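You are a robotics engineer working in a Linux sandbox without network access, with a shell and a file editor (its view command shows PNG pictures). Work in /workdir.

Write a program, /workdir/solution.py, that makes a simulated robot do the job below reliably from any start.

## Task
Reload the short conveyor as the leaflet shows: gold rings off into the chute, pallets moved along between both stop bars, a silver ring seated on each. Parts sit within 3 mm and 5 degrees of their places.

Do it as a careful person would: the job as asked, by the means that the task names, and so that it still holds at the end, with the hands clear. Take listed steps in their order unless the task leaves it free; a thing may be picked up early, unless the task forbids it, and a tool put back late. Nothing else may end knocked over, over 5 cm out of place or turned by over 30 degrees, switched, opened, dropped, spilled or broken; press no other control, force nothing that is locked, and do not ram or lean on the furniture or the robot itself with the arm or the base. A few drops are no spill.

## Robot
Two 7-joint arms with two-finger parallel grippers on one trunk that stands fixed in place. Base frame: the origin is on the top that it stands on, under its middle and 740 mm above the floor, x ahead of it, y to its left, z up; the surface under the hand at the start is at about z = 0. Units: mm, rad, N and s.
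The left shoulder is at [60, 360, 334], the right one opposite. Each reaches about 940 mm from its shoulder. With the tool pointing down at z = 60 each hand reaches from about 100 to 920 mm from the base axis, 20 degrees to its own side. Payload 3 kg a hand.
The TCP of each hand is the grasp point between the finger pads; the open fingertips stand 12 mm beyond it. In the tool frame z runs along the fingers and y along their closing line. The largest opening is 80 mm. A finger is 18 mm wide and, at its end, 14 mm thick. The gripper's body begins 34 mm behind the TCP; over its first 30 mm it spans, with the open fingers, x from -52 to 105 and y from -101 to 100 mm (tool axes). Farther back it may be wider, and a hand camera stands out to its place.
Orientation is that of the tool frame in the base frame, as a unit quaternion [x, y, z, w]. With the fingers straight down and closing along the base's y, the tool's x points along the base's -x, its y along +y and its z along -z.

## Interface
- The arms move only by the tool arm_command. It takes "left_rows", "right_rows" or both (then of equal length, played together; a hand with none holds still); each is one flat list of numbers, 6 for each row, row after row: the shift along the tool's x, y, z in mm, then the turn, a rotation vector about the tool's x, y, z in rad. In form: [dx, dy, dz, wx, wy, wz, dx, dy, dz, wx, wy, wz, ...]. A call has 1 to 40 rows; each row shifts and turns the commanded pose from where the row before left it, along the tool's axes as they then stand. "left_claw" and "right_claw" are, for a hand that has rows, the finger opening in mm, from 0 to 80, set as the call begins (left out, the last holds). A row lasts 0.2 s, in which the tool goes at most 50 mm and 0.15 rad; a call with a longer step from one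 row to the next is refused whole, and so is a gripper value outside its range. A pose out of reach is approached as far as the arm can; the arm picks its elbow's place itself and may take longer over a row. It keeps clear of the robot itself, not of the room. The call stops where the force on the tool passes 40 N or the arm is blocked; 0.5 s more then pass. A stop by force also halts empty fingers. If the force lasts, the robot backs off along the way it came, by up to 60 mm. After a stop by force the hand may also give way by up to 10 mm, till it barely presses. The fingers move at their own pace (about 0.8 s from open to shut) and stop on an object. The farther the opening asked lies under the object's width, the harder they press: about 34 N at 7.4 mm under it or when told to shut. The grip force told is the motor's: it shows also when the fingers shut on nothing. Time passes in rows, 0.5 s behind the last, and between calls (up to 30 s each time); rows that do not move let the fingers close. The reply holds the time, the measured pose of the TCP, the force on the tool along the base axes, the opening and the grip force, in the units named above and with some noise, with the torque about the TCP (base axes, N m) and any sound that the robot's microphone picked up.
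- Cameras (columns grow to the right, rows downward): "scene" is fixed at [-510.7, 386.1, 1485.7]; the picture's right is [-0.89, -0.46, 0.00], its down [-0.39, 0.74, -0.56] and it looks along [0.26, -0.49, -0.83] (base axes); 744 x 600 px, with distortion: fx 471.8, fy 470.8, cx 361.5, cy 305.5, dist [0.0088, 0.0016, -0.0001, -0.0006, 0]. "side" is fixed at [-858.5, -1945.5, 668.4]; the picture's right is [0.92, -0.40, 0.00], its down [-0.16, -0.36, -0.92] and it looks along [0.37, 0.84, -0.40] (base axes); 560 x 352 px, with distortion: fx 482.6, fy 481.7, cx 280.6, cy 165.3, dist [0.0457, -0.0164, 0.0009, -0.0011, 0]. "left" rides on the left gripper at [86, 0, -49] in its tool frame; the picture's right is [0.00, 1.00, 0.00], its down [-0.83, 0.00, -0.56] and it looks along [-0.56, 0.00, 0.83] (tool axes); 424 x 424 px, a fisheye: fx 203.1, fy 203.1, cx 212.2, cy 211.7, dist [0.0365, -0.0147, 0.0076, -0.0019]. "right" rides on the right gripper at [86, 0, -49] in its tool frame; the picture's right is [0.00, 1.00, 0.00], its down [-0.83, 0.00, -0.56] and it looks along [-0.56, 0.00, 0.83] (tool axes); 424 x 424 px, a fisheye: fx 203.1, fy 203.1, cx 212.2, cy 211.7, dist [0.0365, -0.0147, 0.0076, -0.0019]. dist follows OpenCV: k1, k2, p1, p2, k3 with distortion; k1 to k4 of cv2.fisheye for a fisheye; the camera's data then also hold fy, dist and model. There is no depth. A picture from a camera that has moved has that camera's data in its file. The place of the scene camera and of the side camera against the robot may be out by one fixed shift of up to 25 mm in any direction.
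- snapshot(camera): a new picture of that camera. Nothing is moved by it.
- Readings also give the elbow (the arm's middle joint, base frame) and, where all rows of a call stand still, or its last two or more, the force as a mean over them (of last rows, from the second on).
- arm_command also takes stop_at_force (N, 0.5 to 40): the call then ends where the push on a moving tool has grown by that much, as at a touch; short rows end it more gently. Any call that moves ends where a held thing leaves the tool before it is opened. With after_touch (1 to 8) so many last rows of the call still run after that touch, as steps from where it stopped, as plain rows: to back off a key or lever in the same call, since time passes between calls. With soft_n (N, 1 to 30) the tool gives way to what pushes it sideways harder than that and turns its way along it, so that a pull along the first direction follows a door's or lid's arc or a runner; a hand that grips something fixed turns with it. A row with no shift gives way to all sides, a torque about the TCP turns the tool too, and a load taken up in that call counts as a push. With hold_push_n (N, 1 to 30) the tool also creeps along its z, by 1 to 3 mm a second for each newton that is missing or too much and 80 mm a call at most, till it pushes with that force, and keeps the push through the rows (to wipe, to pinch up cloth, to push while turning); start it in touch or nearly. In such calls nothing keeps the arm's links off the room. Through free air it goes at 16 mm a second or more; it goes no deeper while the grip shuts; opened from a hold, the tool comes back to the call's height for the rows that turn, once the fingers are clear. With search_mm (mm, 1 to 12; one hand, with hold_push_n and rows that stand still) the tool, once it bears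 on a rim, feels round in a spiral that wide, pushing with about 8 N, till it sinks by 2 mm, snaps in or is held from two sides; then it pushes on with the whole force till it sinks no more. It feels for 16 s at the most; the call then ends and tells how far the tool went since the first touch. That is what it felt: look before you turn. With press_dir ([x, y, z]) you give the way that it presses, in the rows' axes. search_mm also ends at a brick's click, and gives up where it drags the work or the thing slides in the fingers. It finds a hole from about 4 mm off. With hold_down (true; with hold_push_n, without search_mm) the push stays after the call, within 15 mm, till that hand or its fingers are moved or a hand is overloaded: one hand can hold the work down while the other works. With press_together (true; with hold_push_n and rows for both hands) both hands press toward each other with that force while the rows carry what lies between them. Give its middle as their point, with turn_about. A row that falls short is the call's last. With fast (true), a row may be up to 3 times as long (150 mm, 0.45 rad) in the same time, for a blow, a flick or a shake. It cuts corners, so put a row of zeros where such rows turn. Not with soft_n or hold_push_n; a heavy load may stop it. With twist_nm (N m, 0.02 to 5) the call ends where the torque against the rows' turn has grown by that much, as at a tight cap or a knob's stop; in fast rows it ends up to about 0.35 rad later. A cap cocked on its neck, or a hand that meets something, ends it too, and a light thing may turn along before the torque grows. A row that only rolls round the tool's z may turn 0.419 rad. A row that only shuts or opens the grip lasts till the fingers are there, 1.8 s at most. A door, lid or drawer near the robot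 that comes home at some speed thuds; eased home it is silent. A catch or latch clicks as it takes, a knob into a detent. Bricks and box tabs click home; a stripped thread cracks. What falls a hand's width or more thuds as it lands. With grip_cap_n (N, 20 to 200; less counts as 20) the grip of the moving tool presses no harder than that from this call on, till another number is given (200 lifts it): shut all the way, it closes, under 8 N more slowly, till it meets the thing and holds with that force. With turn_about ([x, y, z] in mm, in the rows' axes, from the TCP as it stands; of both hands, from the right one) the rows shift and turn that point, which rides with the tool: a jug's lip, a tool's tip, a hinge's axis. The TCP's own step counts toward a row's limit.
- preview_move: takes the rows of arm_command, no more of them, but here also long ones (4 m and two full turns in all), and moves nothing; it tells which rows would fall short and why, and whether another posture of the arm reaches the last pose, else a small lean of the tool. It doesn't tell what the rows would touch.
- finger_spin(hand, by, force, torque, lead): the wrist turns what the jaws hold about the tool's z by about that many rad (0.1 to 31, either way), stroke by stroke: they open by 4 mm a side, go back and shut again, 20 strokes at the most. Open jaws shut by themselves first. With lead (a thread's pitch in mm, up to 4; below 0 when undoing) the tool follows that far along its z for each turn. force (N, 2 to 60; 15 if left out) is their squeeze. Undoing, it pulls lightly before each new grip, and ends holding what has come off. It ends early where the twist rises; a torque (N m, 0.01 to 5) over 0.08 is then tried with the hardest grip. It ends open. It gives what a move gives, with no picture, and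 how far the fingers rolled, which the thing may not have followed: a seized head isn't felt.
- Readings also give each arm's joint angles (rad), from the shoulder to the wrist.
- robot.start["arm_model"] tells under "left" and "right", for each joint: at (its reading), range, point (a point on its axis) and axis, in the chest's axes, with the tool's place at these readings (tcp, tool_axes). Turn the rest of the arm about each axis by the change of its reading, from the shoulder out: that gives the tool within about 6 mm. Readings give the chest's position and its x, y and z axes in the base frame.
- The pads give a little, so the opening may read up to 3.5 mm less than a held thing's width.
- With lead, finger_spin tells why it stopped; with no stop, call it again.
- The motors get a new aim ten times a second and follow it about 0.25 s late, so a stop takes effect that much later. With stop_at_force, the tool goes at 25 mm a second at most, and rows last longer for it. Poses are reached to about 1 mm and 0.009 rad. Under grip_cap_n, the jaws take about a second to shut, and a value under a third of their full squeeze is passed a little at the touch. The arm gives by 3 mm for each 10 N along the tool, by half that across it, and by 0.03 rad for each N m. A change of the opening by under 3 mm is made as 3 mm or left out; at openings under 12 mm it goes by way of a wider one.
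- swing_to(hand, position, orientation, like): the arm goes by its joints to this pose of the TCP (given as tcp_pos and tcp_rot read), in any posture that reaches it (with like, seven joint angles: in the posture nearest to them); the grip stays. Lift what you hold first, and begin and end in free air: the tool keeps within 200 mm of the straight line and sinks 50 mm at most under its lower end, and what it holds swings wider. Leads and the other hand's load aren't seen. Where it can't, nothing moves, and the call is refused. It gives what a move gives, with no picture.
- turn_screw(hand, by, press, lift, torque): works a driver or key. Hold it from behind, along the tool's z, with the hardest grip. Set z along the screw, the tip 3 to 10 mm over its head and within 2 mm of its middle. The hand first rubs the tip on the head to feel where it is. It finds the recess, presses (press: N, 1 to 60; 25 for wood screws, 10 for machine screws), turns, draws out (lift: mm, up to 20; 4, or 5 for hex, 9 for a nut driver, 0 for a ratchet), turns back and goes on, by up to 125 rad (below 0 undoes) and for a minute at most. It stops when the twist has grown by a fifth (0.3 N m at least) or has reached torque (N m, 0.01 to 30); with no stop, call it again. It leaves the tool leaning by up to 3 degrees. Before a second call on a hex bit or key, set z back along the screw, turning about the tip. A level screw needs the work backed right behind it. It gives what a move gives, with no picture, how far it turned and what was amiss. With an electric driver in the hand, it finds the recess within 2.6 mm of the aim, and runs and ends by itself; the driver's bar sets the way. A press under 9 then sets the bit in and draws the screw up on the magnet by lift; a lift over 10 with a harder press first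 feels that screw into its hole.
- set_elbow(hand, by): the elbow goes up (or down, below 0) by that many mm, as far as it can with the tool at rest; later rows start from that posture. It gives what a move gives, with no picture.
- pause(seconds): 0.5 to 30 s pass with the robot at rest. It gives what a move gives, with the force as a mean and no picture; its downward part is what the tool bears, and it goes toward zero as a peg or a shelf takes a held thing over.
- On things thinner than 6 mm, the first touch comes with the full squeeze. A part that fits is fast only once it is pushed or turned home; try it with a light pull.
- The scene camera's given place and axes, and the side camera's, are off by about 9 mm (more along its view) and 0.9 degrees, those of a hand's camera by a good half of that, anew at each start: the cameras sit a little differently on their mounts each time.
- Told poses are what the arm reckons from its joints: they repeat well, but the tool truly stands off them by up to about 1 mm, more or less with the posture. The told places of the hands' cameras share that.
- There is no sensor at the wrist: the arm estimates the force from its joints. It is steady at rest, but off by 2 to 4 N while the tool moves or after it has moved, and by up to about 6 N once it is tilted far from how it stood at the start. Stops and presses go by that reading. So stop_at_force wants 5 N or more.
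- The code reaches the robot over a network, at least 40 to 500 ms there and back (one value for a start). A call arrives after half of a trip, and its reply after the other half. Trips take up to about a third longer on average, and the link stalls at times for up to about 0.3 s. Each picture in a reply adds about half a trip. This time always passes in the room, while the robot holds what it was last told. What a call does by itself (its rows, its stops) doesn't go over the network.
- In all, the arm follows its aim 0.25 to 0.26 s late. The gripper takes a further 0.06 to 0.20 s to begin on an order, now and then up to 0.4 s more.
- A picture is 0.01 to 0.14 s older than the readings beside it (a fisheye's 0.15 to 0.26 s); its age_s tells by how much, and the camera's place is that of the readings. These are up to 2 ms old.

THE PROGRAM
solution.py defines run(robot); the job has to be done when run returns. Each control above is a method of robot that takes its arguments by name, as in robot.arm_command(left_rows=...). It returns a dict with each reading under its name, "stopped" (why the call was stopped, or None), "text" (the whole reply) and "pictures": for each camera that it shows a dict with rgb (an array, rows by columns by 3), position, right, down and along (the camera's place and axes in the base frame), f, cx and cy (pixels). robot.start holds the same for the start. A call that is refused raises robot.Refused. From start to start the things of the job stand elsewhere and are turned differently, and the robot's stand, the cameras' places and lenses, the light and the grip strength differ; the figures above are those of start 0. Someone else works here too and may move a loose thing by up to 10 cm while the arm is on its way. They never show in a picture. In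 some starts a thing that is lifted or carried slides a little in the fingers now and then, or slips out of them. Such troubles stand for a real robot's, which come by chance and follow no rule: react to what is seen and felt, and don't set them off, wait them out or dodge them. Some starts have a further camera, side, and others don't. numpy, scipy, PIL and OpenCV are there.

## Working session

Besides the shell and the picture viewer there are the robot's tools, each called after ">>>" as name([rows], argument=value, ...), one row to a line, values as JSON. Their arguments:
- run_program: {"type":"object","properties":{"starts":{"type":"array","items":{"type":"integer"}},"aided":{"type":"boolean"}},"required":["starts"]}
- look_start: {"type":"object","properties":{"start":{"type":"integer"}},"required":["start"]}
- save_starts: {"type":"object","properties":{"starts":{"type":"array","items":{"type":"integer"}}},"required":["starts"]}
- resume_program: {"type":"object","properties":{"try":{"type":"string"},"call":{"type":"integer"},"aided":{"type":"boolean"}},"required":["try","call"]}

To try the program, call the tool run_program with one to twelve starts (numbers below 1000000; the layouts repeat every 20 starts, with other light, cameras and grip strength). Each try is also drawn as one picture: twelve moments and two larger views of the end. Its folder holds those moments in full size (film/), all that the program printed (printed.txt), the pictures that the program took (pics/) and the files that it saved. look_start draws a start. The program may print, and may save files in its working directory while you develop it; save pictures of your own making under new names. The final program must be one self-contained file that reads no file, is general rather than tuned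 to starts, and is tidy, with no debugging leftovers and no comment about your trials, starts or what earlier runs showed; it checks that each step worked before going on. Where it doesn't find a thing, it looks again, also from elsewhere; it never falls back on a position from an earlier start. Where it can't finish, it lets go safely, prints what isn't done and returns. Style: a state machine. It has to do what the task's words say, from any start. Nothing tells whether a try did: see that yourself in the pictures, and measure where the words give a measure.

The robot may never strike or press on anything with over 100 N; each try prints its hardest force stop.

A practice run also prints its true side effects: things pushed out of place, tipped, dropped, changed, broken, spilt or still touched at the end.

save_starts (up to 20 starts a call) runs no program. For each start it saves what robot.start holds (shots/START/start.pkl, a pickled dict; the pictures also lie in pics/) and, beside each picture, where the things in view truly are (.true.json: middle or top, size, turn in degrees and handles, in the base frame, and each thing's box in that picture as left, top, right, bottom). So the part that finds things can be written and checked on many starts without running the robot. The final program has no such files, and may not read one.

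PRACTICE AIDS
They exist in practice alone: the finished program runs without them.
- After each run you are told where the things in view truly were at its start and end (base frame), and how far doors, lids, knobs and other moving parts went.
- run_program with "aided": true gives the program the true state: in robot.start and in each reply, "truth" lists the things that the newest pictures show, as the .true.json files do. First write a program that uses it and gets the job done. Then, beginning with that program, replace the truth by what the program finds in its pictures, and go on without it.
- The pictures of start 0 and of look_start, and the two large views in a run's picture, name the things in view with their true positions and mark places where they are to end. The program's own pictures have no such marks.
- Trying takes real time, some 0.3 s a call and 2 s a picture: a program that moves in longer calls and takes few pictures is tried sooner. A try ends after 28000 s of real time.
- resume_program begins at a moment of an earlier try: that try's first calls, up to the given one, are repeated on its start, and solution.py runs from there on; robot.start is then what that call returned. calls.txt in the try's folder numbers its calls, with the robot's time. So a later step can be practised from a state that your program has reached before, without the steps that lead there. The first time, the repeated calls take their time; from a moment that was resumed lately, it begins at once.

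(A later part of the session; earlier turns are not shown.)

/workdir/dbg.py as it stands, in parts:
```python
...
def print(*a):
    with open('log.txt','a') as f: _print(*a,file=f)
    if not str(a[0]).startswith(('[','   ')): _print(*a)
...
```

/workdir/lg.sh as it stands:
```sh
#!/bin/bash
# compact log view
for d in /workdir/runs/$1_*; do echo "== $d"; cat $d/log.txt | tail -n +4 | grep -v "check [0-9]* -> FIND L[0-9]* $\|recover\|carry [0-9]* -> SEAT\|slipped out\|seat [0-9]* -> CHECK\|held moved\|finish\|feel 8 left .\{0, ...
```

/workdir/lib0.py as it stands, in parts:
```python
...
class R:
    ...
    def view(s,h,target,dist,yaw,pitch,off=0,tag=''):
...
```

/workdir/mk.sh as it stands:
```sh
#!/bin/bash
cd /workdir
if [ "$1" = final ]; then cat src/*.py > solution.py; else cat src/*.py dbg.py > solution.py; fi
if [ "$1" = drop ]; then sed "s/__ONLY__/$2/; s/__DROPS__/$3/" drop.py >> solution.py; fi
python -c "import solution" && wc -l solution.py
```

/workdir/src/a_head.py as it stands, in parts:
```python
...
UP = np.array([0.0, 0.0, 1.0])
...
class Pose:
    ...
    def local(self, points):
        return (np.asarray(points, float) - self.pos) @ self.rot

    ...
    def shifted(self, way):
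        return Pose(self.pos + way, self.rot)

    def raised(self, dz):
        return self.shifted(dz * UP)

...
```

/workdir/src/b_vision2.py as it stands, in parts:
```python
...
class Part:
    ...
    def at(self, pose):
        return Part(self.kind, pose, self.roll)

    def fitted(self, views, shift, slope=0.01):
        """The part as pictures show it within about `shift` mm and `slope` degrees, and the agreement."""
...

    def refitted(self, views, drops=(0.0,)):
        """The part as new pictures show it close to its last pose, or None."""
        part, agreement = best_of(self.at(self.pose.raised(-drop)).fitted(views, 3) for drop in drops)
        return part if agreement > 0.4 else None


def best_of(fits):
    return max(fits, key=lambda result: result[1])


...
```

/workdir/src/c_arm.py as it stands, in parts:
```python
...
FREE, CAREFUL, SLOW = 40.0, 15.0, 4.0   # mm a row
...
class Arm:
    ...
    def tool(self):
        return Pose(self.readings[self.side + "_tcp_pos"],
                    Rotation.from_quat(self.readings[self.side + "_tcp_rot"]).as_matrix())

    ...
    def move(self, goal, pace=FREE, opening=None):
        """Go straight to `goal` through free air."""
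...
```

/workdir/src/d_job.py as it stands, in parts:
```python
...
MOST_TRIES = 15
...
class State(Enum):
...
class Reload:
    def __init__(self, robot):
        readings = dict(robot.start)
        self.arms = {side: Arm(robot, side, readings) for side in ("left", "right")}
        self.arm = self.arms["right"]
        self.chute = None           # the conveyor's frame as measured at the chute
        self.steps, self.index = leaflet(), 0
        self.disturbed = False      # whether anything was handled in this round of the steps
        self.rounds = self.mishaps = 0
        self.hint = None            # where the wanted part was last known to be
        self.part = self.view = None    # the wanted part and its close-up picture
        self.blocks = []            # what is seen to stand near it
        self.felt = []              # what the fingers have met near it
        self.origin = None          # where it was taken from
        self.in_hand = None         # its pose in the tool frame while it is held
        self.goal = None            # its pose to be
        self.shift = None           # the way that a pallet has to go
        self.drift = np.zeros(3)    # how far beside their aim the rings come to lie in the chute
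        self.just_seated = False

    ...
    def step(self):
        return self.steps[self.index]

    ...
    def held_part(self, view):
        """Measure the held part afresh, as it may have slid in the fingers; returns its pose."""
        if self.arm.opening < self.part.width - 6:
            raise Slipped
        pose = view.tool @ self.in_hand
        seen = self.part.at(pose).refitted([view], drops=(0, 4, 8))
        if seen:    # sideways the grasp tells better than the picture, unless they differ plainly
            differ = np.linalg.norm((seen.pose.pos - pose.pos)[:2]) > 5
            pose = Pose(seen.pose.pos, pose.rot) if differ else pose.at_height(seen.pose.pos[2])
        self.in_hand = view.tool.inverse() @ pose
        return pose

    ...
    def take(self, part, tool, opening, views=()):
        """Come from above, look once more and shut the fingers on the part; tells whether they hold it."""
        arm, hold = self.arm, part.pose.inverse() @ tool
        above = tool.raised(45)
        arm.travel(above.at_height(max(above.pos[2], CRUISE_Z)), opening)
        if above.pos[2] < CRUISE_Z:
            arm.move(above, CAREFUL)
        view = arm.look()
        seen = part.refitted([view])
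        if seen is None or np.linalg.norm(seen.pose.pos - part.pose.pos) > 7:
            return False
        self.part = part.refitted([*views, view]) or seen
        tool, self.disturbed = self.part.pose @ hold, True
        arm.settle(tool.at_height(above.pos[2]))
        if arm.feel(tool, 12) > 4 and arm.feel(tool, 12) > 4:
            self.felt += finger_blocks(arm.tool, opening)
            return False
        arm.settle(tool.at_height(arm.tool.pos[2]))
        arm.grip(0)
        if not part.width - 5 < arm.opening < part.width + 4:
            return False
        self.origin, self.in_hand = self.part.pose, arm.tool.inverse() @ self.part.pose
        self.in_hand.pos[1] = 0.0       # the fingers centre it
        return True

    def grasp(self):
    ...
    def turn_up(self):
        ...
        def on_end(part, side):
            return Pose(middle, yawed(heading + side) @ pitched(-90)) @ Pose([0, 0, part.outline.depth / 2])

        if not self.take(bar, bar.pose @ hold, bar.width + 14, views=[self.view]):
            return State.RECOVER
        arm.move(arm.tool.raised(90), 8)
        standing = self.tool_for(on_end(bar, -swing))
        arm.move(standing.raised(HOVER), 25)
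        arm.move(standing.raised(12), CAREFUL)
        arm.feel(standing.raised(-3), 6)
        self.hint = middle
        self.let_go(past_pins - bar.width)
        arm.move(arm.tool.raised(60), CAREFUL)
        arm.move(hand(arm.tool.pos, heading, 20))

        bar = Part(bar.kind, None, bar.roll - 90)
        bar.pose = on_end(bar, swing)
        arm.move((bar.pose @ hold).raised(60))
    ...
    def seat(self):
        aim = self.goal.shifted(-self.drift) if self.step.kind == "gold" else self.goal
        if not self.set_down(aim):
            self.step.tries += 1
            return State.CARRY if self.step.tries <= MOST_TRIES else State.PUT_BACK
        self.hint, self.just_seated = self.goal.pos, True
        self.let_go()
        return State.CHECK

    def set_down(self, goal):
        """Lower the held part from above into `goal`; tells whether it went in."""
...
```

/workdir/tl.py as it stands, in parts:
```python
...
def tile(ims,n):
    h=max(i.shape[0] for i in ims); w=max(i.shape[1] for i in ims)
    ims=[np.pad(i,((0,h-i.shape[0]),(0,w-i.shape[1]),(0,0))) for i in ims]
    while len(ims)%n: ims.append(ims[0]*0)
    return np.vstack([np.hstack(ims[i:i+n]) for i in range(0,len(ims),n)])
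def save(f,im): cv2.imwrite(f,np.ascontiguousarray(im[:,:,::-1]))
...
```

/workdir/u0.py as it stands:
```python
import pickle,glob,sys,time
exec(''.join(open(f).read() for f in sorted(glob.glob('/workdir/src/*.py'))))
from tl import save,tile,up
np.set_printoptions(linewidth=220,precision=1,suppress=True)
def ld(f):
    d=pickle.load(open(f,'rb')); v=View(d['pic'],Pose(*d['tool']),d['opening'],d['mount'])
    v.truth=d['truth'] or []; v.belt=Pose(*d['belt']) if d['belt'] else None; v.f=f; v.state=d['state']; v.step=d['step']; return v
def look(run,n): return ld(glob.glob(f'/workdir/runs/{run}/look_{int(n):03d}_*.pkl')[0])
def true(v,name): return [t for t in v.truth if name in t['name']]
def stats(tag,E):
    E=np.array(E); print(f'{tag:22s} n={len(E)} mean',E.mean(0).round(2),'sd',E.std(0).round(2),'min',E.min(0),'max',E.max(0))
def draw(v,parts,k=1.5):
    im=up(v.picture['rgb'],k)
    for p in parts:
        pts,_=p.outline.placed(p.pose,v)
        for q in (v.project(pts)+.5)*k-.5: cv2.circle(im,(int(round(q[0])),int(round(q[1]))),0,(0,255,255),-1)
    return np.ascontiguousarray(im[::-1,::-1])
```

>>> run_program(starts=[10,2,6,12], aided=true)

```text
start 10: the program ran to its end; ended at 729 s after 467 calls; force stops 0; side effects: none; picture: runs/017_start10/film.png
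truly, at the start (base frame, mm): gold hub ring middle [308.0, 175.0, 98.0], turned 180.0 degrees; small pallet middle [308.0, 175.0, 71.0], turned -90.0 degrees; silver hub ring middle [469.0, -128.0, 15.0], turned -180.0 degrees; gold hub ring middle [308.0, 285.0, 98.0], turned 180.0 degrees; small pallet middle [308.0, 285.0, 71.0], turned -90.0 degrees; silver hub ring middle [470.0, -218.0, 15.0], turned -180.0 degrees; gold hub ring middle [308.0, 395.0, 98.0], turned 180.0 degrees; small pallet middle [308.0, 395.0, 71.0], turned -90.0 degrees; silver hub ring middle [470.0, -308.0, 15.0], turned -180.0 degrees; red stop bar middle [468.0, 118.0, 24.0], turned -90.0 degrees; yellow stop bar middle [468.0, 62.0, 24.0], turned -90.0 degrees; conveyor leaflet middle [642.0, 60.0, 133.0], turned -90.0 degrees; blank tray middle [470.0, -218.0, 6.0], turned -90.0 degrees; accordion spring middle [362.0, -419.0, 15.0], turned -90.0 degrees
truly, at the end (base frame, mm): gold hub ring middle [308.0, 175.0, 98.0], turned 180.0 degrees; small pallet middle [308.0, 175.0, 71.0], turned -90.0 degrees; silver hub ring middle [469.0, -128.0, 15.0], turned -180.0 degrees; gold hub ring middle [308.0, 285.0, 98.0], turned 180.0 degrees; small pallet middle [308.0, 285.0, 71.0], turned -90.0 degrees; silver hub ring middle [470.0, -218.0, 15.0], turned -180.0 degrees; gold hub ring middle [308.0, 395.0, 98.0], turned 180.0 degrees; small pallet middle [308.0, 395.0, 71.0], turned -90.0 degrees; silver hub ring middle [470.0, -308.0, 15.0], turned -180.0 degrees; red stop bar middle [300.0, -59.0, 78.0], turned -90.0 degrees; yellow stop bar middle [468.0, 62.0, 24.0], turned -90.0 degrees; accordion spring middle [362.0, -419.0, 15.0], turned -90.0 degrees; accordion spring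 middle [362.0, -463.0, 15.0], turned -90.0 degrees; accordion spring middle [318.0, -419.0, 15.0], turned -90.0 degrees; accordion spring middle [318.0, -463.0, 15.0], turned -90.0 degrees; clutch roller middle [362.0, -507.0, 15.0], turned -180.0 degrees
red stop bar into its holes: the part slipped out
red stop bar into its holes: the part slipped out
Not done: red stop bar into its holes

start 2: the program ran to its end; ended at 287 s after 246 calls; force stops 0; side effects: none; picture: runs/017_start2/film.png
truly, at the start (base frame, mm): gold hub ring middle [258.0, 125.0, 98.0], turned 180.0 degrees; small pallet middle [258.0, 125.0, 71.0], turned -90.0 degrees; silver hub ring middle [414.0, -197.0, 15.0], turned -177.0 degrees; gold hub ring middle [258.0, 235.0, 98.0], turned 180.0 degrees; small pallet middle [258.0, 235.0, 71.0], turned -90.0 degrees; silver hub ring middle [419.0, -287.0, 15.0], turned -177.0 degrees; gold hub ring middle [258.0, 345.0, 98.0], turned 180.0 degrees; small pallet middle [258.0, 345.0, 71.0], turned -90.0 degrees; silver hub ring middle [423.0, -376.0, 15.0], turned -177.0 degrees; red stop bar middle [418.0, 68.0, 24.0], turned -90.0 degrees; yellow stop bar middle [418.0, 12.0, 24.0], turned -90.0 degrees; conveyor leaflet middle [598.0, -5.0, 133.0], turned -91.0 degrees; blank tray middle [419.0, -287.0, 6.0], turned -87.0 degrees; accordion spring middle [312.0, -469.0, 15.0], turned -90.0 degrees
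truly, at the end (base frame, mm): gold hub ring middle [258.0, 125.0, 98.0], turned 180.0 degrees; small pallet middle [258.0, 125.0, 71.0], turned -90.0 degrees; silver hub ring middle [414.0, -197.0, 15.0], turned -177.0 degrees; gold hub ring middle [258.0, 235.0, 98.0], turned 180.0 degrees; small pallet middle [258.0, 235.0, 71.0], turned -90.0 degrees; silver hub ring middle [419.0, -287.0, 15.0], turned -177.0 degrees; gold hub ring middle [258.0, 345.0, 98.0], turned 180.0 degrees; small pallet middle [258.0, 345.0, 71.0], turned -90.0 degrees; silver hub ring middle [423.0, -376.0, 15.0], turned -177.0 degrees; red stop bar middle [258.0, -335.0, 66.0], turned 90.0 degrees; yellow stop bar middle [418.0, 12.0, 24.0], turned -90.0 degrees; accordion spring middle [312.0, -469.0, 15.0], turned -90.0 degrees; accordion spring middle [312.0, -513.0, 15.0], turned -90.0 degrees; accordion spring middle [268.0, -469.0, 15.0], turned -90.0 degrees; blank tray middle [419.0, -287.0, 6.0], turned -87.0 degrees; accordion spring middle [268.0, -513.0, 15.0], turned -90.0 degrees
red stop bar into its holes: the part slipped out
red stop bar into its holes: the part slipped out
The conveyor is reloaded.

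start 6: the program ran to its end; ended at 223 s after 193 calls; force stops 0; side effects: none; picture: runs/017_start6/film.png
truly, at the start (base frame, mm): gold hub ring middle [258.0, 175.0, 98.0], turned 180.0 degrees; small pallet middle [258.0, 175.0, 71.0], turned -90.0 degrees; silver hub ring middle [408.0, -40.0, 15.0], turned 179.0 degrees; gold hub ring middle [258.0, 285.0, 98.0], turned 180.0 degrees; small pallet middle [258.0, 285.0, 71.0], turned -90.0 degrees; silver hub ring middle [406.0, -130.0, 15.0], turned 179.0 degrees; gold hub ring middle [258.0, 395.0, 98.0], turned 180.0 degrees; small pallet middle [258.0, 395.0, 71.0], turned -90.0 degrees; silver hub ring middle [404.0, -220.0, 15.0], turned 179.0 degrees; red stop bar middle [418.0, 118.0, 24.0], turned -90.0 degrees; yellow stop bar middle [418.0, 62.0, 24.0], turned -90.0 degrees; conveyor leaflet middle [593.0, 53.0, 133.0], turned -91.0 degrees; blank tray middle [406.0, -130.0, 6.0], turned -91.0 degrees
truly, at the end (base frame, mm): gold hub ring middle [258.0, 175.0, 98.0], turned 180.0 degrees; small pallet middle [258.0, 175.0, 71.0], turned -90.0 degrees; silver hub ring middle [408.0, -40.0, 15.0], turned 179.0 degrees; gold hub ring middle [258.0, 285.0, 98.0], turned 180.0 degrees; small pallet middle [258.0, 285.0, 71.0], turned -90.0 degrees; silver hub ring middle [406.0, -130.0, 15.0], turned 179.0 degrees; gold hub ring middle [258.0, 395.0, 98.0], turned 180.0 degrees; small pallet middle [258.0, 395.0, 71.0], turned -90.0 degrees; silver hub ring middle [404.0, -220.0, 15.0], turned 179.0 degrees; red stop bar middle [258.0, -285.0, 66.0], turned -90.0 degrees; yellow stop bar middle [418.0, 62.0, 24.0], turned -90.0 degrees; accordion spring middle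 [312.0, -419.0, 15.0], turned -90.0 degrees; accordion spring middle [312.0, -463.0, 15.0], turned -90.0 degrees; clutch roller middle [312.0, -507.0, 15.0], turned -180.0 degrees; accordion spring middle [268.0, -419.0, 15.0], turned -90.0 degrees; accordion spring middle [268.0, -463.0, 15.0], turned -90.0 degrees
red stop bar into its holes: the part slipped out
red stop bar into its holes: the part slipped out
The conveyor is reloaded.

start 12: the program ran to its end; ended at 205 s after 184 calls; force stops 0; side effects: none; picture: runs/017_start12/film.png
truly, at the start (base frame, mm): gold hub ring middle [308.0, 75.0, 98.0], turned 180.0 degrees; small pallet middle [308.0, 75.0, 71.0], turned -90.0 degrees; silver hub ring middle [419.0, -119.0, 15.0], turned -170.0 degrees; gold hub ring middle [308.0, 185.0, 98.0], turned 180.0 degrees; small pallet middle [308.0, 185.0, 71.0], turned -90.0 degrees; silver hub ring middle [434.0, -208.0, 15.0], turned -170.0 degrees; gold hub ring middle [308.0, 295.0, 98.0], turned 180.0 degrees; small pallet middle [308.0, 295.0, 71.0], turned -90.0 degrees; silver hub ring middle [449.0, -297.0, 15.0], turned -170.0 degrees; red stop bar middle [468.0, 18.0, 24.0], turned -90.0 degrees; yellow stop bar middle [468.0, -38.0, 24.0], turned -90.0 degrees; conveyor leaflet middle [642.0, -40.0, 133.0], turned -90.0 degrees; blank tray middle [434.0, -209.0, 6.0], turned -80.0 degrees
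truly, at the end (base frame, mm): gold hub ring middle [308.0, 75.0, 98.0], turned 180.0 degrees; small pallet middle [308.0, 75.0, 71.0], turned -90.0 degrees; silver hub ring middle [419.0, -119.0, 15.0], turned -170.0 degrees; gold hub ring middle [308.0, 185.0, 98.0], turned 180.0 degrees; small pallet middle [308.0, 185.0, 71.0], turned -90.0 degrees; silver hub ring middle [434.0, -208.0, 15.0], turned -170.0 degrees; gold hub ring middle [308.0, 295.0, 98.0], turned 180.0 degrees; small pallet middle [308.0, 295.0, 71.0], turned -90.0 degrees; silver hub ring middle [449.0, -297.0, 15.0], turned -170.0 degrees; red stop bar middle [308.0, -385.0, 66.0], turned -90.0 degrees; yellow stop bar middle [468.0, -38.0, 24.0], turned -90.0 degrees; accordion spring middle [362.0, -519.0, 15.0], turned -90.0 degrees; accordion spring middle [318.0, -519.0, 15.0], turned -90.0 degrees; accordion spring middle [362.0, -563.0, 15.0], turned -90.0 degrees; accordion spring middle [274.0, -519.0, 15.0], turned -90.0 degrees; accordion spring middle [318.0, -563.0, 15.0], turned -90.0 degrees
red stop bar into its holes: the part slipped out
red stop bar into its holes: the part slipped out
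The conveyor is reloaded.
```

```bash
cd /workdir && ./lg.sh 017
```

```text
== /workdir/runs/017_start10
[75] find 0 -> GRASP L20 red [160.4 58. 41.7] tilt 0 yaw -0 roll 0 ERR [-0.5 0. -0.8] tt 0
[87] grasp 0 -> CARRY L21 red [160.1 58. 41.7] tilt 0 yaw -0 roll 0 ERR [-0.7 0. -0.8] tt 0 tcp-top [-0.4 -0.3 -3.1] w 15.6
 DROP leg 1 u 0.73 at [ 44.9 7.6 144.7]
[114] find 0 -> GRASP L26 red [47. -1. 83.8] tilt 0 yaw -5 roll 0 ERR [-0.9 0.1 -0.7] tt 0
[126] grasp 0 -> CARRY L27 red [46.9 -0.9 83.6] tilt 0 yaw -5 roll 0 ERR [-1. 0.1 -0.9] tt 0 tcp-top [ 0.7 0.2 -3.1] w 15.9
 DROP leg 0 u 0.69 at [ 47.2 -0.8 120.7]
[152] find 0 -> GRASP L32 red [47.1 20.2 75.7] tilt 0 yaw -5 roll 90 ERR [ 0.2 6.3 -10.8] tt 90
[164] grasp 0 -> CARRY L33 red [47. 20.2 76. ] tilt 0 yaw -5 roll 90 ERR [ 0.1 6.2 -10.5] tt 90 tcp-top [-0.2 0.2 1.7] w 23.7
[192] find 0 -> GRASP L39 red [ 8.9 -120. 75.6] tilt 0 yaw -0 roll 90 ERR [ 0. 6.1 -10.9] tt 90
[203] grasp 0 -> TURN_UP L39 red [ 8.9 -120. 75.6] tilt 0 yaw -0 roll 90 ERR [ 0. 6.1 -10.9] tt 90 tcp-top [ 40.1 -69.6 59.2] w 80.1
 feel 6 left [1.1 0.2 3. ] F [-0.2, -1.1, 2.8] stop
[203] turn_up 0 -> CARRY L41 red [ 33.9 -121.7 117.7] tilt 90 yaw 91 roll 0 ERR [-17. -0.7 -18.7] tt 90
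 feel 8 left [0. 0.4 9.9] F [1.2, 0.0, 1.1] stop
 press {'soft_n': 2} moved [ 0.1 0. -0.1] F [0.0, -0.1, 9.8]
 press {'search_mm': 4} moved [-1. -0.1 0.1] F [3.3, -2.3, 6.6]
[250] seat 0 -> CARRY L45 
 feel 8 left [-0.1 -0.1 9.7] F [0.4, 1.4, 1.0] stop
 press {'soft_n': 2} moved [0.1 0. 0. ] F [-0.9, 1.5, 8.7]
 press {'search_mm': 4} moved [-0.9 0. 0.1] F [-0.1, -3.7, 11.3]
[284] seat 0 -> CARRY L49 
 feel 8 left [-0.2 0.4 9.8] F [0.8, 0.1, 1.1] stop
 press {'soft_n': 2} moved [0.1 0.1 0. ] F [-0.4, -0.3, 9.0]
 press {'search_mm': 4} moved [-0.3 0.7 0. ] F [-1.5, -0.4, 7.0]
[316] seat 0 -> CARRY L53 
 feel 8 left [-0.5 -0.1 9.8] F [0.7, 0.3, 2.6] stop
 press {'soft_n': 2} moved [0.1 0. 0. ] F [-0.1, -0.2, 6.4]
 press {'search_mm': 4} moved [-0.7 1.4 0. ] F [-0.9, -0.9, 7.5]
[348] seat 0 -> CARRY L57 
 feel 8 left [ 0.5 -0.3 9.9] F [2.2, -0.4, 1.2] stop
 press {'soft_n': 2} moved [ 0.1 0.1 -0.1] F [1.4, -0.6, 5.2]
 press {'search_mm': 4} moved [-0.8 0.4 -0.2] F [1.6, -2.6, 13.0]
[382] seat 0 -> CARRY L61 
 feel 8 left [-0.4 -0.2 9.6] F [0.5, 0.6, 1.3] stop
 press {'soft_n': 2} moved [0.1 0. 0. ] F [-1.1, 0.1, 9.0]
 press {'search_mm': 4} moved [-1. 0.3 0.1] F [1.6, -1.3, 6.3]
[414] seat 0 -> CARRY L65 
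 feel 8 left [0.2 0.4 9.8] F [1.1, 1.0, 0.6] stop
 press {'soft_n': 2} moved [0.1 0. 0. ] F [0.0, 0.9, 8.4]
 press {'search_mm': 4} moved [ 0.3 1.4 -0.2] F [-0.7, -2.6, 6.3]
[446] seat 0 -> CARRY L69 
 feel 8 left [ 0. -0.4 9.7] F [0.3, 0.1, 2.6] stop
 press {'soft_n': 2} moved [0.1 0. 0. ] F [-1.3, 0.0, 10.7]
 press {'search_mm': 4} moved [-0.2 1.4 0. ] F [-1.6, -3.1, 5.4]
[479] seat 0 -> CARRY L73 
 feel 8 left [-0.3 0.2 9.6] F [2.0, 1.1, 1.6] stop
 press {'soft_n': 2} moved [0.1 0.1 0. ] F [0.3, 1.0, 9.8]
 press {'search_mm': 4} moved [-0.2 1.3 -0.2] F [-1.0, -1.3, 7.3]
[513] seat 0 -> CARRY L77 
 feel 8 left [ 0. -0.4 9.6] F [0.3, 0.4, 1.4] stop
 press {'soft_n': 2} moved [0.1 0. 0. ] F [-1.0, 0.2, 9.5]
 press {'search_mm': 4} moved [-0.2 1.1 0. ] F [-0.5, -2.5, 7.5]
[545] seat 0 -> CARRY L81 
 feel 8 left [-0.3 0.3 9.7] F [0.4, 0.5, 1.2] stop
 press {'soft_n': 2} moved [ 0.1 0. -0.1] F [-1.2, 0.4, 9.3]
 press {'search_mm': 4} moved [-0.8 0. -0.3] F [-0.7, -2.2, 10.7]
[579] seat 0 -> CARRY L85 
 feel 8 left [-0.2 -0. 9.4] F [0.6, -1.1, 0.7] stop
 press {'soft_n': 2} moved [ 0.1 0. -0.1] F [-1.5, -1.3, 12.2]
 press {'search_mm': 4} moved [-0.3 0.8 0.2] F [-1.1, -0.1, 6.0]
[611] seat 0 -> CARRY L89 
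 feel 8 left [0.2 0.4 9.5] F [0.8, -1.6, 2.3] stop
 press {'soft_n': 2} moved [0. 0. 0.] F [-0.3, -1.9, 10.4]
 press {'search_mm': 4} moved [-0.2 0.7 0. ] F [-2.8, -2.3, 12.7]
[645] seat 0 -> CARRY L93 
 feel 8 left [0.5 0.1 9.5] F [-0.3, -0.4, 1.5] stop
 press {'soft_n': 2} moved [0.1 0.1 0. ] F [-1.5, -0.8, 9.7]
 press {'search_mm': 4} moved [-0.5 1.1 -0.1] F [-0.7, 0.9, 7.4]
[677] seat 0 -> PUT_BACK L97 
[708] put_back 0 -> CHECK L98 
[722] check 0 -> FINISH L99 
Not done: red stop bar into its holes
== /workdir/runs/017_start12
[78] find 0 -> GRASP L20 red [160.4 58. 41.5] tilt 0 yaw -0 roll 0 ERR [ 0.1 0.3 -1.2] tt 0
[91] grasp 0 -> CARRY L21 red [160.2 58.1 41.7] tilt 0 yaw -0 roll 0 ERR [-0.2 0.4 -1. ] tt 0 tcp-top [-0.3 0. -2.7] w 15.9
 DROP leg 0 u 0.82 at [158.8 57.5 122.3]
[118] find 0 -> GRASP L26 red [159.8 58. 41.6] tilt 0 yaw -1 roll 0 ERR [ 0.4 0.2 -1.1] tt 0
[132] grasp 0 -> CARRY L27 red [159.7 57.8 41.4] tilt 0 yaw -1 roll 0 ERR [ 0.3 0. -1.3] tt 0 tcp-top [ 0.1 -0.4 -2.4] w 15.9
 DROP leg 1 u 0.86 at [ 45.1 7.2 145.4]
[159] find 0 -> GRASP L32 red [34.9 8.2 83.5] tilt 0 yaw 14 roll 0 ERR [ 0.4 0.6 -1.3] tt 0
[172] grasp 0 -> CARRY L33 red [34.7 8. 83.5] tilt 0 yaw 14 roll 0 ERR [ 0.3 0.4 -1.2] tt 0 tcp-top [ 0.2 0.3 -2.6] w 15.9
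[197] check 0 -> CHECK L35 miss [ 0.6 0.3 -0.9] tilt 0.0 ERR [-0.2 0.6 -1.6] tt 0
[200] check 0 -> FINISH L36 miss [ 0.3 0.2 -0.9] tilt 0.0 ERR [-0.5 0.6 -1.6] tt 0
The conveyor is reloaded.
== /workdir/runs/017_start2
[79] find 0 -> GRASP L20 red [160.6 57.8 41.6] tilt 0 yaw -0 roll 0 ERR [ 0.3 0.4 -1. ] tt 0
[93] grasp 0 -> CARRY L21 red [160.6 58.1 41.6] tilt 0 yaw -0 roll 0 ERR [ 0.3 0.6 -1. ] tt 0 tcp-top [ 0.2 0.2 -2.3] w 16.0
 DROP leg 1 u 0.27 at [121. 40.6 145.9]
[121] find 0 -> GRASP L26 red [118.9 74.6 33.5] tilt 0 yaw -77 roll 90 ERR [ 5.6 2.1 -11.1] tt 90
[134] grasp 0 -> CARRY L27 red [119.1 74.4 33.7] tilt 0 yaw -77 roll 90 ERR [ 5.7 1.9 -11. ] tt 90 tcp-top [-0.3 -0.1 2.8] w 24.0
[171] find 0 -> GRASP L33 red [ 9.1 -121.3 75.5] tilt 0 yaw 0 roll 90 ERR [ 0. 7.1 -11.2] tt 90
[183] grasp 0 -> TURN_UP L33 red [ 9.1 -121.3 75.5] tilt 0 yaw 0 roll 90 ERR [ 0. 7.1 -11.2] tt 90 tcp-top [ 38.3 -71.3 60.7] w 80.0
 feel 6 left [-0.2 -0.4 3.3] F [1.3, 0.4, 2.0] stop
[183] turn_up 0 -> CARRY L35 red [ 33.8 -122.2 117.7] tilt 90 yaw 91 roll 0 ERR [-16.4 0.2 -18.9] tt 90
 DROP leg 1 u 0.42 at [ 30.2 -210.4 149.7]
[241] find 0 -> GRASP L40 red [ 6.8 -216.2 95.5] tilt 0 yaw 0 roll 0 ERR [ 0.8 0.2 -1.2] tt 0
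[252] grasp 0 -> CARRY L41 red [ 6.6 -216.3 95.5] tilt 0 yaw 0 roll 0 ERR [ 0.6 0.1 -1.2] tt 0 tcp-top [ 0.8 0.4 -2.2] w 16.0
 feel 8 left [-0.1 -0.2 2. ] F [1.7, 1.4, -2.3] stop
[278] check 0 -> CHECK L43 miss [-0.2 -0. -1.1] tilt 0.0 ERR [-0. 0.4 -1.7] tt 0
[281] check 0 -> FINISH L44 miss [ 0.1 0.1 -0.9] tilt 0.0 ERR [ 0.3 0.5 -1.5] tt 0
The conveyor is reloaded.
== /workdir/runs/017_start6
[83] find 0 -> GRASP L20 red [160.3 57.9 41.6] tilt 0 yaw 0 roll 0 ERR [-0.7 0.3 -0.7] tt 0
[97] grasp 0 -> CARRY L21 red [160.2 58. 41.5] tilt 0 yaw 0 roll 0 ERR [-0.8 0.4 -0.8] tt 0 tcp-top [-0.4 -0.7 -1. ] w 15.9
 DROP leg 0 u 0.93 at [159.8 57.3 130.7]
[128] find 0 -> GRASP L26 red [160. 58.2 41.6] tilt 0 yaw -0 roll 0 ERR [-1. 0.7 -0.7] tt 0
[142] grasp 0 -> CARRY L27 red [160. 58. 41.4] tilt 0 yaw -0 roll 0 ERR [-1. 0.5 -0.8] tt 0 tcp-top [ 0.6 -0.4 -3. ] w 15.9
 DROP leg 2 u 0.14 at [ 0.1 -59.3 144.7]
[173] find 0 -> GRASP L32 red [ -1.6 -63.6 95.4] tilt 0 yaw -0 roll 0 ERR [-0.4 0.6 -0.9] tt 0
[186] grasp 0 -> CARRY L33 red [ -1.8 -63.6 95.2] tilt 0 yaw -0 roll 0 ERR [-0.6 0.5 -1. ] tt 0 tcp-top [ 0.4 -0.1 -2.9] w 15.9
[214] check 0 -> CHECK L35 miss [-0. -0.3 -1.1] tilt 0.0 ERR [-0.3 -0.1 -1.4] tt 0
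[216] check 0 -> FINISH L36 miss [ 0.1 -0.4 -1. ] tilt 0.0 ERR [-0.1 -0.2 -1.3] tt 0
The conveyor is reloaded.
```

```bash
cd /workdir && sed -n '/turn_up 0/,/seat 0/p' runs/017_start10/log.txt | cut -c1-140; cat > u7.py <<'EOF'
from u0 import *
ims=[]
for n in (41,42,43):
    v=look('017_start10',n); t=true(v,'red'); print(v.belt.local(v.tool.pos),[(v.belt.local(np.array(x['centre'])),x['tilt']) for x in t])
    ims.append(draw(v,[]))
save('v/a.png',tile(ims,3))
EOF
python u7.py
```

```text
[203] turn_up 0 -> CARRY L41 red [  33.9 -121.7  117.7] tilt 90 yaw 91 roll 0 ERR [-17.   -0.7 -18.7] tt 90
[247] carry 0 -> SEAT L41 
      held moved [0. 0. 0.] tilt 0.2 over goal [ 0.1  0.1 34.2] ERR [14.3  0.2 -4.3] tt 0 w 15.6
      feel 8 left [0.  0.4 9.9] F [1.2, 0.0, 1.1] stop
      held moved [0. 0. 0.] tilt 0.3 over goal [0.  0.3 8. ] ERR [14.2  0.4 -4.5] tt 0 w 15.6
      press {'soft_n': 2} moved [ 0.1  0.  -0.1] F [0.0, -0.1, 9.8]
      held moved [0. 0. 0.] tilt 0.2 over goal [0.1 0.3 7.8] ERR [14.3  0.4 -4.6] tt 0 w 15.9
      press {'search_mm': 4} moved [-1.  -0.1  0.1] F [3.3, -2.3, 6.6]
      held moved [0. 0. 0.] tilt 0.3 over goal [-0.9  0.8  7.9] ERR [14.3 -0.1 -4.6] tt 0 w 15.6
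[250] seat 0 -> CARRY L45 
[  29.9 -120.   188.9] [(array([  50.9, -121.1,  118.5]), 90)]
[  25.6 -344.9  119.7] [(array([ -14.1, -345.1,  104.5]), 0)]
[  25.5 -344.7   93.4] [(array([ -14.1, -345.1,   78.5]), 0)]
```

View /workdir/v/a.png

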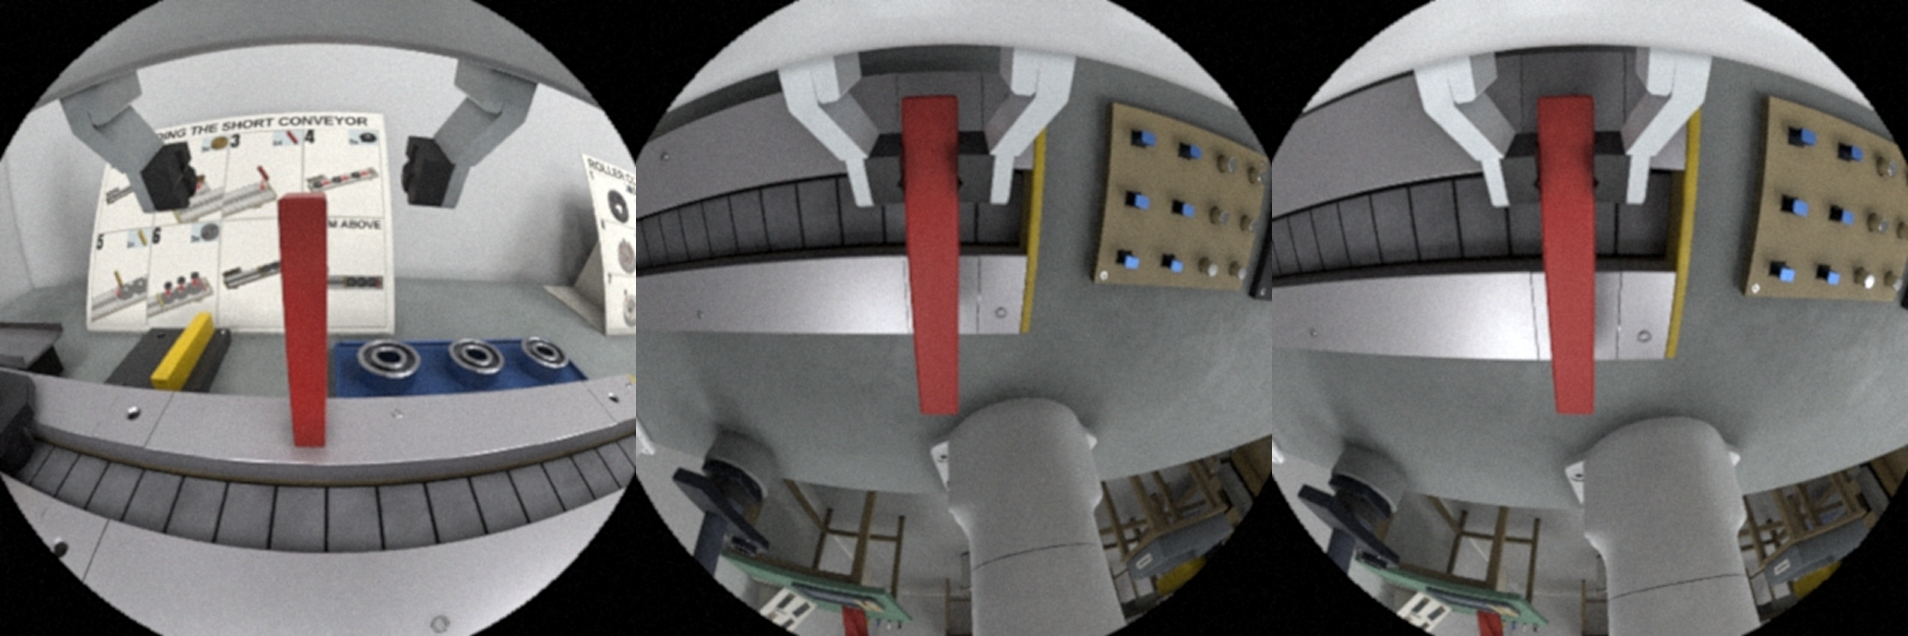

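```bash
cd /workdir && python - <<'EOF'
def rep(a,b):
    global s
    assert s.count(a)==1,(s.count(a),a)
    s=s.replace(a,b)
p='src/b_vision2.py'; s=open(p).read()
rep('''    def refitted(self, views, drops=(0.0,)):
        """The part as new pictures show it close to its last pose, or None."""
        part, agreement = best_of(self.at(self.pose.raised(-drop)).fitted(views, 3) for drop in drops)
''','''    def refitted(self, views, slides=()):
        """The part as new pictures show it close to its last pose or to one of the slides from there, or None."""
        guesses = [self.pose] + [self.pose.shifted(slide) for slide in slides]
        part, agreement = best_of(self.at(guess).fitted(views, 3) for guess in guesses)
''')
open(p,'w').write(s)
p='src/d_job.py'; s=open(p).read()
rep('''        pose = view.tool @ self.in_hand
        seen = self.part.at(pose).refitted([view], drops=(0, 4, 8))
        if seen:    # sideways the grasp tells better than the picture, unless they differ plainly
            differ = np.linalg.norm((seen.pose.pos - pose.pos)[:2]) > 5
''','''        pose, slides = view.tool @ self.in_hand, [-4 * UP, -8 * UP]
        if not self.part.is_ring:
            slides += [way * pose.rot[:, 0] for way in (-6, -12, -18, -24, 6)]
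        seen = self.part.at(pose).refitted([view], slides)
        if seen:    # sideways the grasp tells better than the picture, unless they differ plainly
            differ = np.linalg.norm((seen.pose.pos - pose.pos)[:2]) > (5 if self.part.is_ring else 2)
''')
rep('''        arm.move(standing.raised(12), CAREFUL)
''','')
rep('''        if not self.set_down(aim):
            self.step.tries += 1
            return State.CARRY if self.step.tries <= MOST_TRIES else State.PUT_BACK
''','''        if not self.set_down(aim):
            self.step.tries += 1
            return State.CARRY if self.step.tries % 2 == 0 else State.PUT_BACK
''')
open(p,'w').write(s)
EOF
cat > u7.py <<'EOF'
from u0 import *
for n in (42,43,46):
    v=look('017_start10',n); pose=Pose(v.tool.pos+[-25,0,-1.6],v.belt.rot); t=true(v,'red')[0]
    for sl in [-4*UP,-8*UP,0*UP]+[w*pose.rot[:,0] for w in (-6,-12,-18,-24,6)]:
        p,a=Part('red',pose.shifted(sl)).fitted([v],3); print(n,sl,p.pose.pos-t['centre']-[0,0,18],round(a,2))
EOF
python u7.py | head -16
```

```text
42 [-0. -0. -4.] [14.7  0.4 -1.6] 0.18
42 [-0. -0. -8.] [14.7  0.4 -1.8] 0.18
42 [0. 0. 0.] [14.7  0.4 -1.3] 0.18
42 [-6.  0. -0.] [ 8.7  0.4 -1.2] 0.19
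42 [-12.   0.  -0.] [-0.   0.3 -1.2] 1.0
42 [-18.   0.  -0.] [-0.1  0.3 -1.3] 1.0
42 [-24.   0.  -0.] [-9.3  0.3 -1. ] 0.19
42 [ 6. -0.  0.] [20.7  0.5 -1.3] 0.18
43 [-0. -0. -4.] [14.6  0.6 -1.5] 0.19
43 [-0. -0. -8.] [14.6  0.7 -1.7] 0.19
43 [0. 0. 0.] [14.6  0.6 -1.3] 0.19
43 [-6.  0. -0.] [ 8.6  0.6 -1.1] 0.19
43 [-12.   0.  -0.] [-0.3  0.5 -1.2] 1.0
43 [-18.   0.  -0.] [-0.3  0.5 -1.2] 1.0
43 [-24.   0.  -0.] [-9.4  0.5 -1.2] 0.19
43 [ 6. -0.  0.] [20.6  0.6 -1.2] 0.18
```

```bash
cd /workdir && python - <<'EOF'
def rep(a,b):
    global s
    assert s.count(a)==1,(s.count(a),a)
    s=s.replace(a,b)
p='src/d_job.py'; s=open(p).read()
rep('''            self.step.tries += 1
            return State.CARRY if self.step.tries % 2 == 0 else State.PUT_BACK
''','''            self.misses += 1
            return State.CARRY if self.misses < 2 else State.PUT_BACK
''')
rep('''        self.goal = None            # its pose to be
''','''        self.misses = 0             # how often it has failed to go in since it was taken
        self.goal = None            # its pose to be
''')
rep('''        self.in_hand.pos[1] = 0.0       # the fingers centre it
''','''        self.in_hand.pos[1] = 0.0       # the fingers centre it
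        self.misses = 0
''')
open(p,'w').write(s)
EOF
./mk.sh drop "range(12)" 1
```

```text
1476 solution.py
```

>>> run_program(starts=[8,11,13,14], aided=true)

```text
start 8: the program ran to its end; ended at 1168 s after 960 calls; force stops 0; side effects: none; picture: runs/018_start8/film.png
truly, at the start (base frame, mm): gold hub ring middle [308.0, 75.0, 98.0], turned 180.0 degrees; small pallet middle [308.0, 75.0, 71.0], turned -90.0 degrees; silver hub ring middle [446.0, -124.0, 15.0], turned -173.0 degrees; gold hub ring middle [308.0, 185.0, 98.0], turned 180.0 degrees; small pallet middle [308.0, 185.0, 71.0], turned -90.0 degrees; silver hub ring middle [457.0, -213.0, 15.0], turned -173.0 degrees; gold hub ring middle [308.0, 295.0, 98.0], turned 180.0 degrees; small pallet middle [308.0, 295.0, 71.0], turned -90.0 degrees; silver hub ring middle [467.0, -303.0, 15.0], turned -173.0 degrees; red stop bar middle [468.0, 18.0, 24.0], turned -90.0 degrees; yellow stop bar middle [468.0, -38.0, 24.0], turned -90.0 degrees; conveyor leaflet middle [650.0, -28.0, 133.0], turned -89.0 degrees; blank tray middle [457.0, -213.0, 6.0], turned -83.0 degrees
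truly, at the end (base frame, mm): gold hub ring middle [432.0, 175.0, 61.0], turned 4.0 degrees; small pallet middle [307.0, -325.0, 71.0], turned -89.0 degrees; silver hub ring middle [446.0, -116.0, 15.0], turned -173.0 degrees; gold hub ring middle [433.0, 239.0, 61.0], turned -148.0 degrees; small pallet middle [307.0, -221.0, 71.0], turned -89.0 degrees; silver hub ring middle [457.0, -205.0, 15.0], turned -173.0 degrees; gold hub ring middle [432.0, 297.0, 61.0], turned 92.0 degrees; small pallet middle [308.0, -117.0, 71.0], turned -89.0 degrees; silver hub ring middle [331.0, -326.0, 100.0], turned -168.0 degrees; red stop bar middle [308.0, -385.0, 66.0], turned -90.0 degrees; yellow stop bar middle [308.0, -53.0, 66.0], turned -90.0 degrees; accordion spring middle [362.0, -519.0, 15.0], turned -90.0 degrees; accordion spring middle [318.0, -519.0, 15.0], turned -90.0 degrees; accordion spring middle [362.0, -563.0, 15.0], turned -90.0 degrees; accordion spring middle [274.0, -519.0, 15.0], turned -90.0 degrees; accordion spring middle [318.0, -563.0, 15.0], turned -90.0 degrees
gold ring 1 into the chute: the part slipped out
gold ring 2 into the chute: the part slipped out
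gold ring 2 into the chute: the part slipped out
gold ring 3 into the chute: the part slipped out
red stop bar into its holes: the part slipped out
yellow stop bar into its holes: the part slipped out
silver ring onto pallet 1: the part slipped out
Not done: pallet 1 into its place; silver ring onto pallet 1; silver ring onto pallet 2; silver ring onto pallet 3

start 11: the program ran to its end; ended at 1991 s after 1522 calls; force stops 0; side effects: none; picture: runs/018_start11/film.png
truly, at the start (base frame, mm): gold hub ring middle [258.0, 175.0, 98.0], turned 180.0 degrees; small pallet middle [258.0, 175.0, 71.0], turned -90.0 degrees; silver hub ring middle [413.0, -137.0, 15.0], turned 175.0 degrees; gold hub ring middle [258.0, 285.0, 98.0], turned 180.0 degrees; small pallet middle [258.0, 285.0, 71.0], turned -90.0 degrees; silver hub ring middle [406.0, -227.0, 15.0], turned 175.0 degrees; gold hub ring middle [258.0, 395.0, 98.0], turned 180.0 degrees; small pallet middle [258.0, 395.0, 71.0], turned -90.0 degrees; silver hub ring middle [398.0, -317.0, 15.0], turned 175.0 degrees; red stop bar middle [418.0, 118.0, 24.0], turned -90.0 degrees; yellow stop bar middle [418.0, 62.0, 24.0], turned -90.0 degrees; conveyor leaflet middle [600.0, 41.0, 133.0], turned -90.0 degrees; blank tray middle [406.0, -227.0, 6.0], turned -95.0 degrees; accordion spring middle [312.0, -419.0, 15.0], turned -90.0 degrees
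truly, at the end (base frame, mm): gold hub ring middle [382.0, 277.0, 61.0], turned 2.0 degrees; small pallet middle [258.0, -225.0, 71.0], turned -91.0 degrees; silver hub ring middle [258.0, -225.0, 98.0], turned 175.0 degrees; gold hub ring middle [383.0, 338.0, 61.0], turned -143.0 degrees; small pallet middle [257.0, -120.0, 71.0], turned -90.0 degrees; silver hub ring middle [303.0, 179.0, 71.0], turned 4.0 degrees; gold hub ring middle [383.0, 397.0, 61.0], turned 26.0 degrees; small pallet middle [258.0, -15.0, 71.0], turned -91.0 degrees; silver hub ring middle [405.0, -148.0, 20.0], turned 13.0 degrees; red stop bar middle [258.0, -285.0, 66.0], turned -90.0 degrees; yellow stop bar middle [258.0, 48.0, 66.0], turned -90.0 degrees; accordion spring middle [312.0, -463.0, 15.0], turned -90.0 degrees; clutch roller middle [312.0, -507.0, 15.0], turned -180.0 degrees; accordion spring middle [268.0, -419.0, 15.0], turned -90.0 degrees; accordion spring middle [268.0, -463.0, 15.0], turned -90.0 degrees; clutch roller middle [312.0, -551.0, 15.0], turned -180.0 degrees
gold ring 1 into the chute: the part slipped out
gold ring 2 into the chute: the part slipped out
gold ring 3 into the chute: the part slipped out
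red stop bar into its holes: the part slipped out
red stop bar into its holes: the part slipped out
yellow stop bar into its holes: the part slipped out
silver ring onto pallet 1: the part slipped out
silver ring onto pallet 2: the part slipped out
Not done: silver ring onto pallet 2; silver ring onto pallet 3

start 13: the program ran to its end; ended at 542 s after 445 calls; force stops 7, the hardest at 64 N; side effects: none; picture: runs/018_start13/film.png
truly, at the start (base frame, mm): gold hub ring middle [258.0, 125.0, 98.0], turned 180.0 degrees; small pallet middle [258.0, 125.0, 71.0], turned -90.0 degrees; silver hub ring middle [380.0, -148.0, 15.0], turned -172.0 degrees; gold hub ring middle [258.0, 235.0, 98.0], turned 180.0 degrees; small pallet middle [258.0, 235.0, 71.0], turned -90.0 degrees; silver hub ring middle [392.0, -237.0, 15.0], turned -172.0 degrees; gold hub ring middle [258.0, 345.0, 98.0], turned 180.0 degrees; small pallet middle [258.0, 345.0, 71.0], turned -90.0 degrees; silver hub ring middle [404.0, -326.0, 15.0], turned -172.0 degrees; red stop bar middle [418.0, 68.0, 24.0], turned -90.0 degrees; yellow stop bar middle [418.0, 12.0, 24.0], turned -90.0 degrees; conveyor leaflet middle [590.0, 15.0, 133.0], turned -90.0 degrees; blank tray middle [392.0, -237.0, 6.0], turned -82.0 degrees; accordion spring middle [312.0, -469.0, 15.0], turned -90.0 degrees
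truly, at the end (base frame, mm): gold hub ring middle [258.0, 125.0, 98.0], turned 180.0 degrees; small pallet middle [258.0, 125.0, 71.0], turned -90.0 degrees; silver hub ring middle [380.0, -148.0, 15.0], turned -172.0 degrees; gold hub ring middle [289.0, 257.0, 97.0], turned 172.0 degrees; small pallet middle [259.0, 237.0, 71.0], turned -90.0 degrees; silver hub ring middle [392.0, -237.0, 15.0], turned -172.0 degrees; gold hub ring middle [401.0, 343.0, 78.0], turned 90.0 degrees; small pallet middle [258.0, 345.0, 71.0], turned -90.0 degrees; silver hub ring middle [404.0, -326.0, 15.0], turned -172.0 degrees; red stop bar middle [418.0, 68.0, 24.0], turned -90.0 degrees; yellow stop bar middle [418.0, 12.0, 24.0], turned -90.0 degrees; accordion spring middle [312.0, -469.0, 15.0], turned -90.0 degrees; accordion spring middle [312.0, -513.0, 15.0], turned -90.0 degrees; accordion spring middle [268.0, -469.0, 15.0], turned -90.0 degrees; accordion spring middle [268.0, -513.0, 15.0], turned -90.0 degrees; clutch roller middle [312.0, -557.0, 15.0], turned -180.0 degrees
gold ring 1 into the chute: the part slipped out
seat: stopped in row 2 (left hand): the force on the tool passed its limit at 40 N (the readings are from after the stop); the commanded pose is now the measured one
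seat: stopped in row 2 (left hand): the force on the tool passed its limit at 41 N (the readings are from after the stop); the commanded pose is now the measured one
seat: stopped in row 2 (left hand): the force on the tool passed its limit at 40 N (the readings are from after the stop); the commanded pose is now the measured one
seat: stopped in row 2 (left hand): the force on the tool passed its limit at 40 N (the readings are from after the stop); the commanded pose is now the measured one
seat: stopped in row 2 (left hand): the force on the tool passed its limit at 40 N (the readings are from after the stop); the commanded pose is now the measured one
seat: stopped in row 2 (left hand): the force on the tool passed its limit at 42 N (the readings are from after the stop); the commanded pose is now the measured one
seat: stopped in row 2 (left hand): the force on the tool passed its limit at 64 N (the readings are from after the stop); the commanded pose is now the measured one
gold ring 1 into the chute: the part slipped out
Not done: gold ring 1 into the chute; gold ring 2 into the chute; gold ring 3 into the chute; red stop bar into its holes; pallets along the conveyor; pallet 1 into its place; pallet 2 into its place; pallet 3 into its place; yellow stop bar into its holes; silver ring onto pallet 1; silver ring onto pallet 2; silver ring onto pallet 3

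start 14: the program ran to its end; ended at 782 s after 652 calls; force stops 0; side effects: none; picture: runs/018_start14/film.png
truly, at the start (base frame, mm): gold hub ring middle [258.0, 75.0, 98.0], turned 180.0 degrees; small pallet middle [258.0, 75.0, 71.0], turned -90.0 degrees; silver hub ring middle [424.0, -120.0, 15.0], turned 179.0 degrees; gold hub ring middle [258.0, 185.0, 98.0], turned 180.0 degrees; small pallet middle [258.0, 185.0, 71.0], turned -90.0 degrees; silver hub ring middle [422.0, -210.0, 15.0], turned 179.0 degrees; gold hub ring middle [258.0, 295.0, 98.0], turned 180.0 degrees; small pallet middle [258.0, 295.0, 71.0], turned -90.0 degrees; silver hub ring middle [420.0, -300.0, 15.0], turned 179.0 degrees; red stop bar middle [418.0, 18.0, 24.0], turned -90.0 degrees; yellow stop bar middle [418.0, -38.0, 24.0], turned -90.0 degrees; conveyor leaflet middle [591.0, -13.0, 133.0], turned -90.0 degrees; blank tray middle [422.0, -210.0, 6.0], turned -91.0 degrees
truly, at the end (base frame, mm): gold hub ring middle [383.0, 176.0, 61.0], turned 92.0 degrees; small pallet middle [258.0, 76.0, 71.0], turned -89.0 degrees; silver hub ring middle [424.0, -120.0, 15.0], turned 179.0 degrees; gold hub ring middle [383.0, 238.0, 61.0], turned 92.0 degrees; small pallet middle [258.0, 186.0, 71.0], turned -90.0 degrees; silver hub ring middle [422.0, -210.0, 15.0], turned 179.0 degrees; gold hub ring middle [383.0, 296.0, 61.0], turned 64.0 degrees; small pallet middle [256.0, 295.0, 71.0], turned -90.0 degrees; silver hub ring middle [420.0, -300.0, 15.0], turned 179.0 degrees; red stop bar middle [383.0, 117.0, 8.0], turned -96.0 degrees; yellow stop bar middle [418.0, -38.0, 24.0], turned -90.0 degrees; accordion spring middle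 [312.0, -519.0, 15.0], turned -90.0 degrees; accordion spring middle [268.0, -519.0, 15.0], turned -90.0 degrees; accordion spring middle [312.0, -563.0, 15.0], turned -90.0 degrees; accordion spring middle [268.0, -563.0, 15.0], turned -90.0 degrees; accordion spring middle [224.0, -519.0, 15.0], turned -90.0 degrees
gold ring 1 into the chute: the part slipped out
gold ring 2 into the chute: the part slipped out
gold ring 3 into the chute: the part slipped out
red stop bar into its holes: the part slipped out
red stop bar into its holes: the part cannot be grasped where it lies
red stop bar into its holes: the part cannot be grasped where it lies
red stop bar into its holes: the part cannot be grasped where it lies
red stop bar into its holes: the part cannot be grasped where it lies
red stop bar into its holes: the part cannot be grasped where it lies
red stop bar into its holes: the part cannot be grasped where it lies
red stop bar into its holes: the part cannot be grasped where it lies
red stop bar into its holes: the part cannot be grasped where it lies
red stop bar into its holes: the part cannot be grasped where it lies
red stop bar into its holes: the part cannot be grasped where it lies
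Not done: red stop bar into its holes; pallets along the conveyor; pallet 1 into its place; pallet 2 into its place; pallet 3 into its place; yellow stop bar into its holes; silver ring onto pallet 1; silver ring onto pallet 2; silver ring onto pallet 3
```

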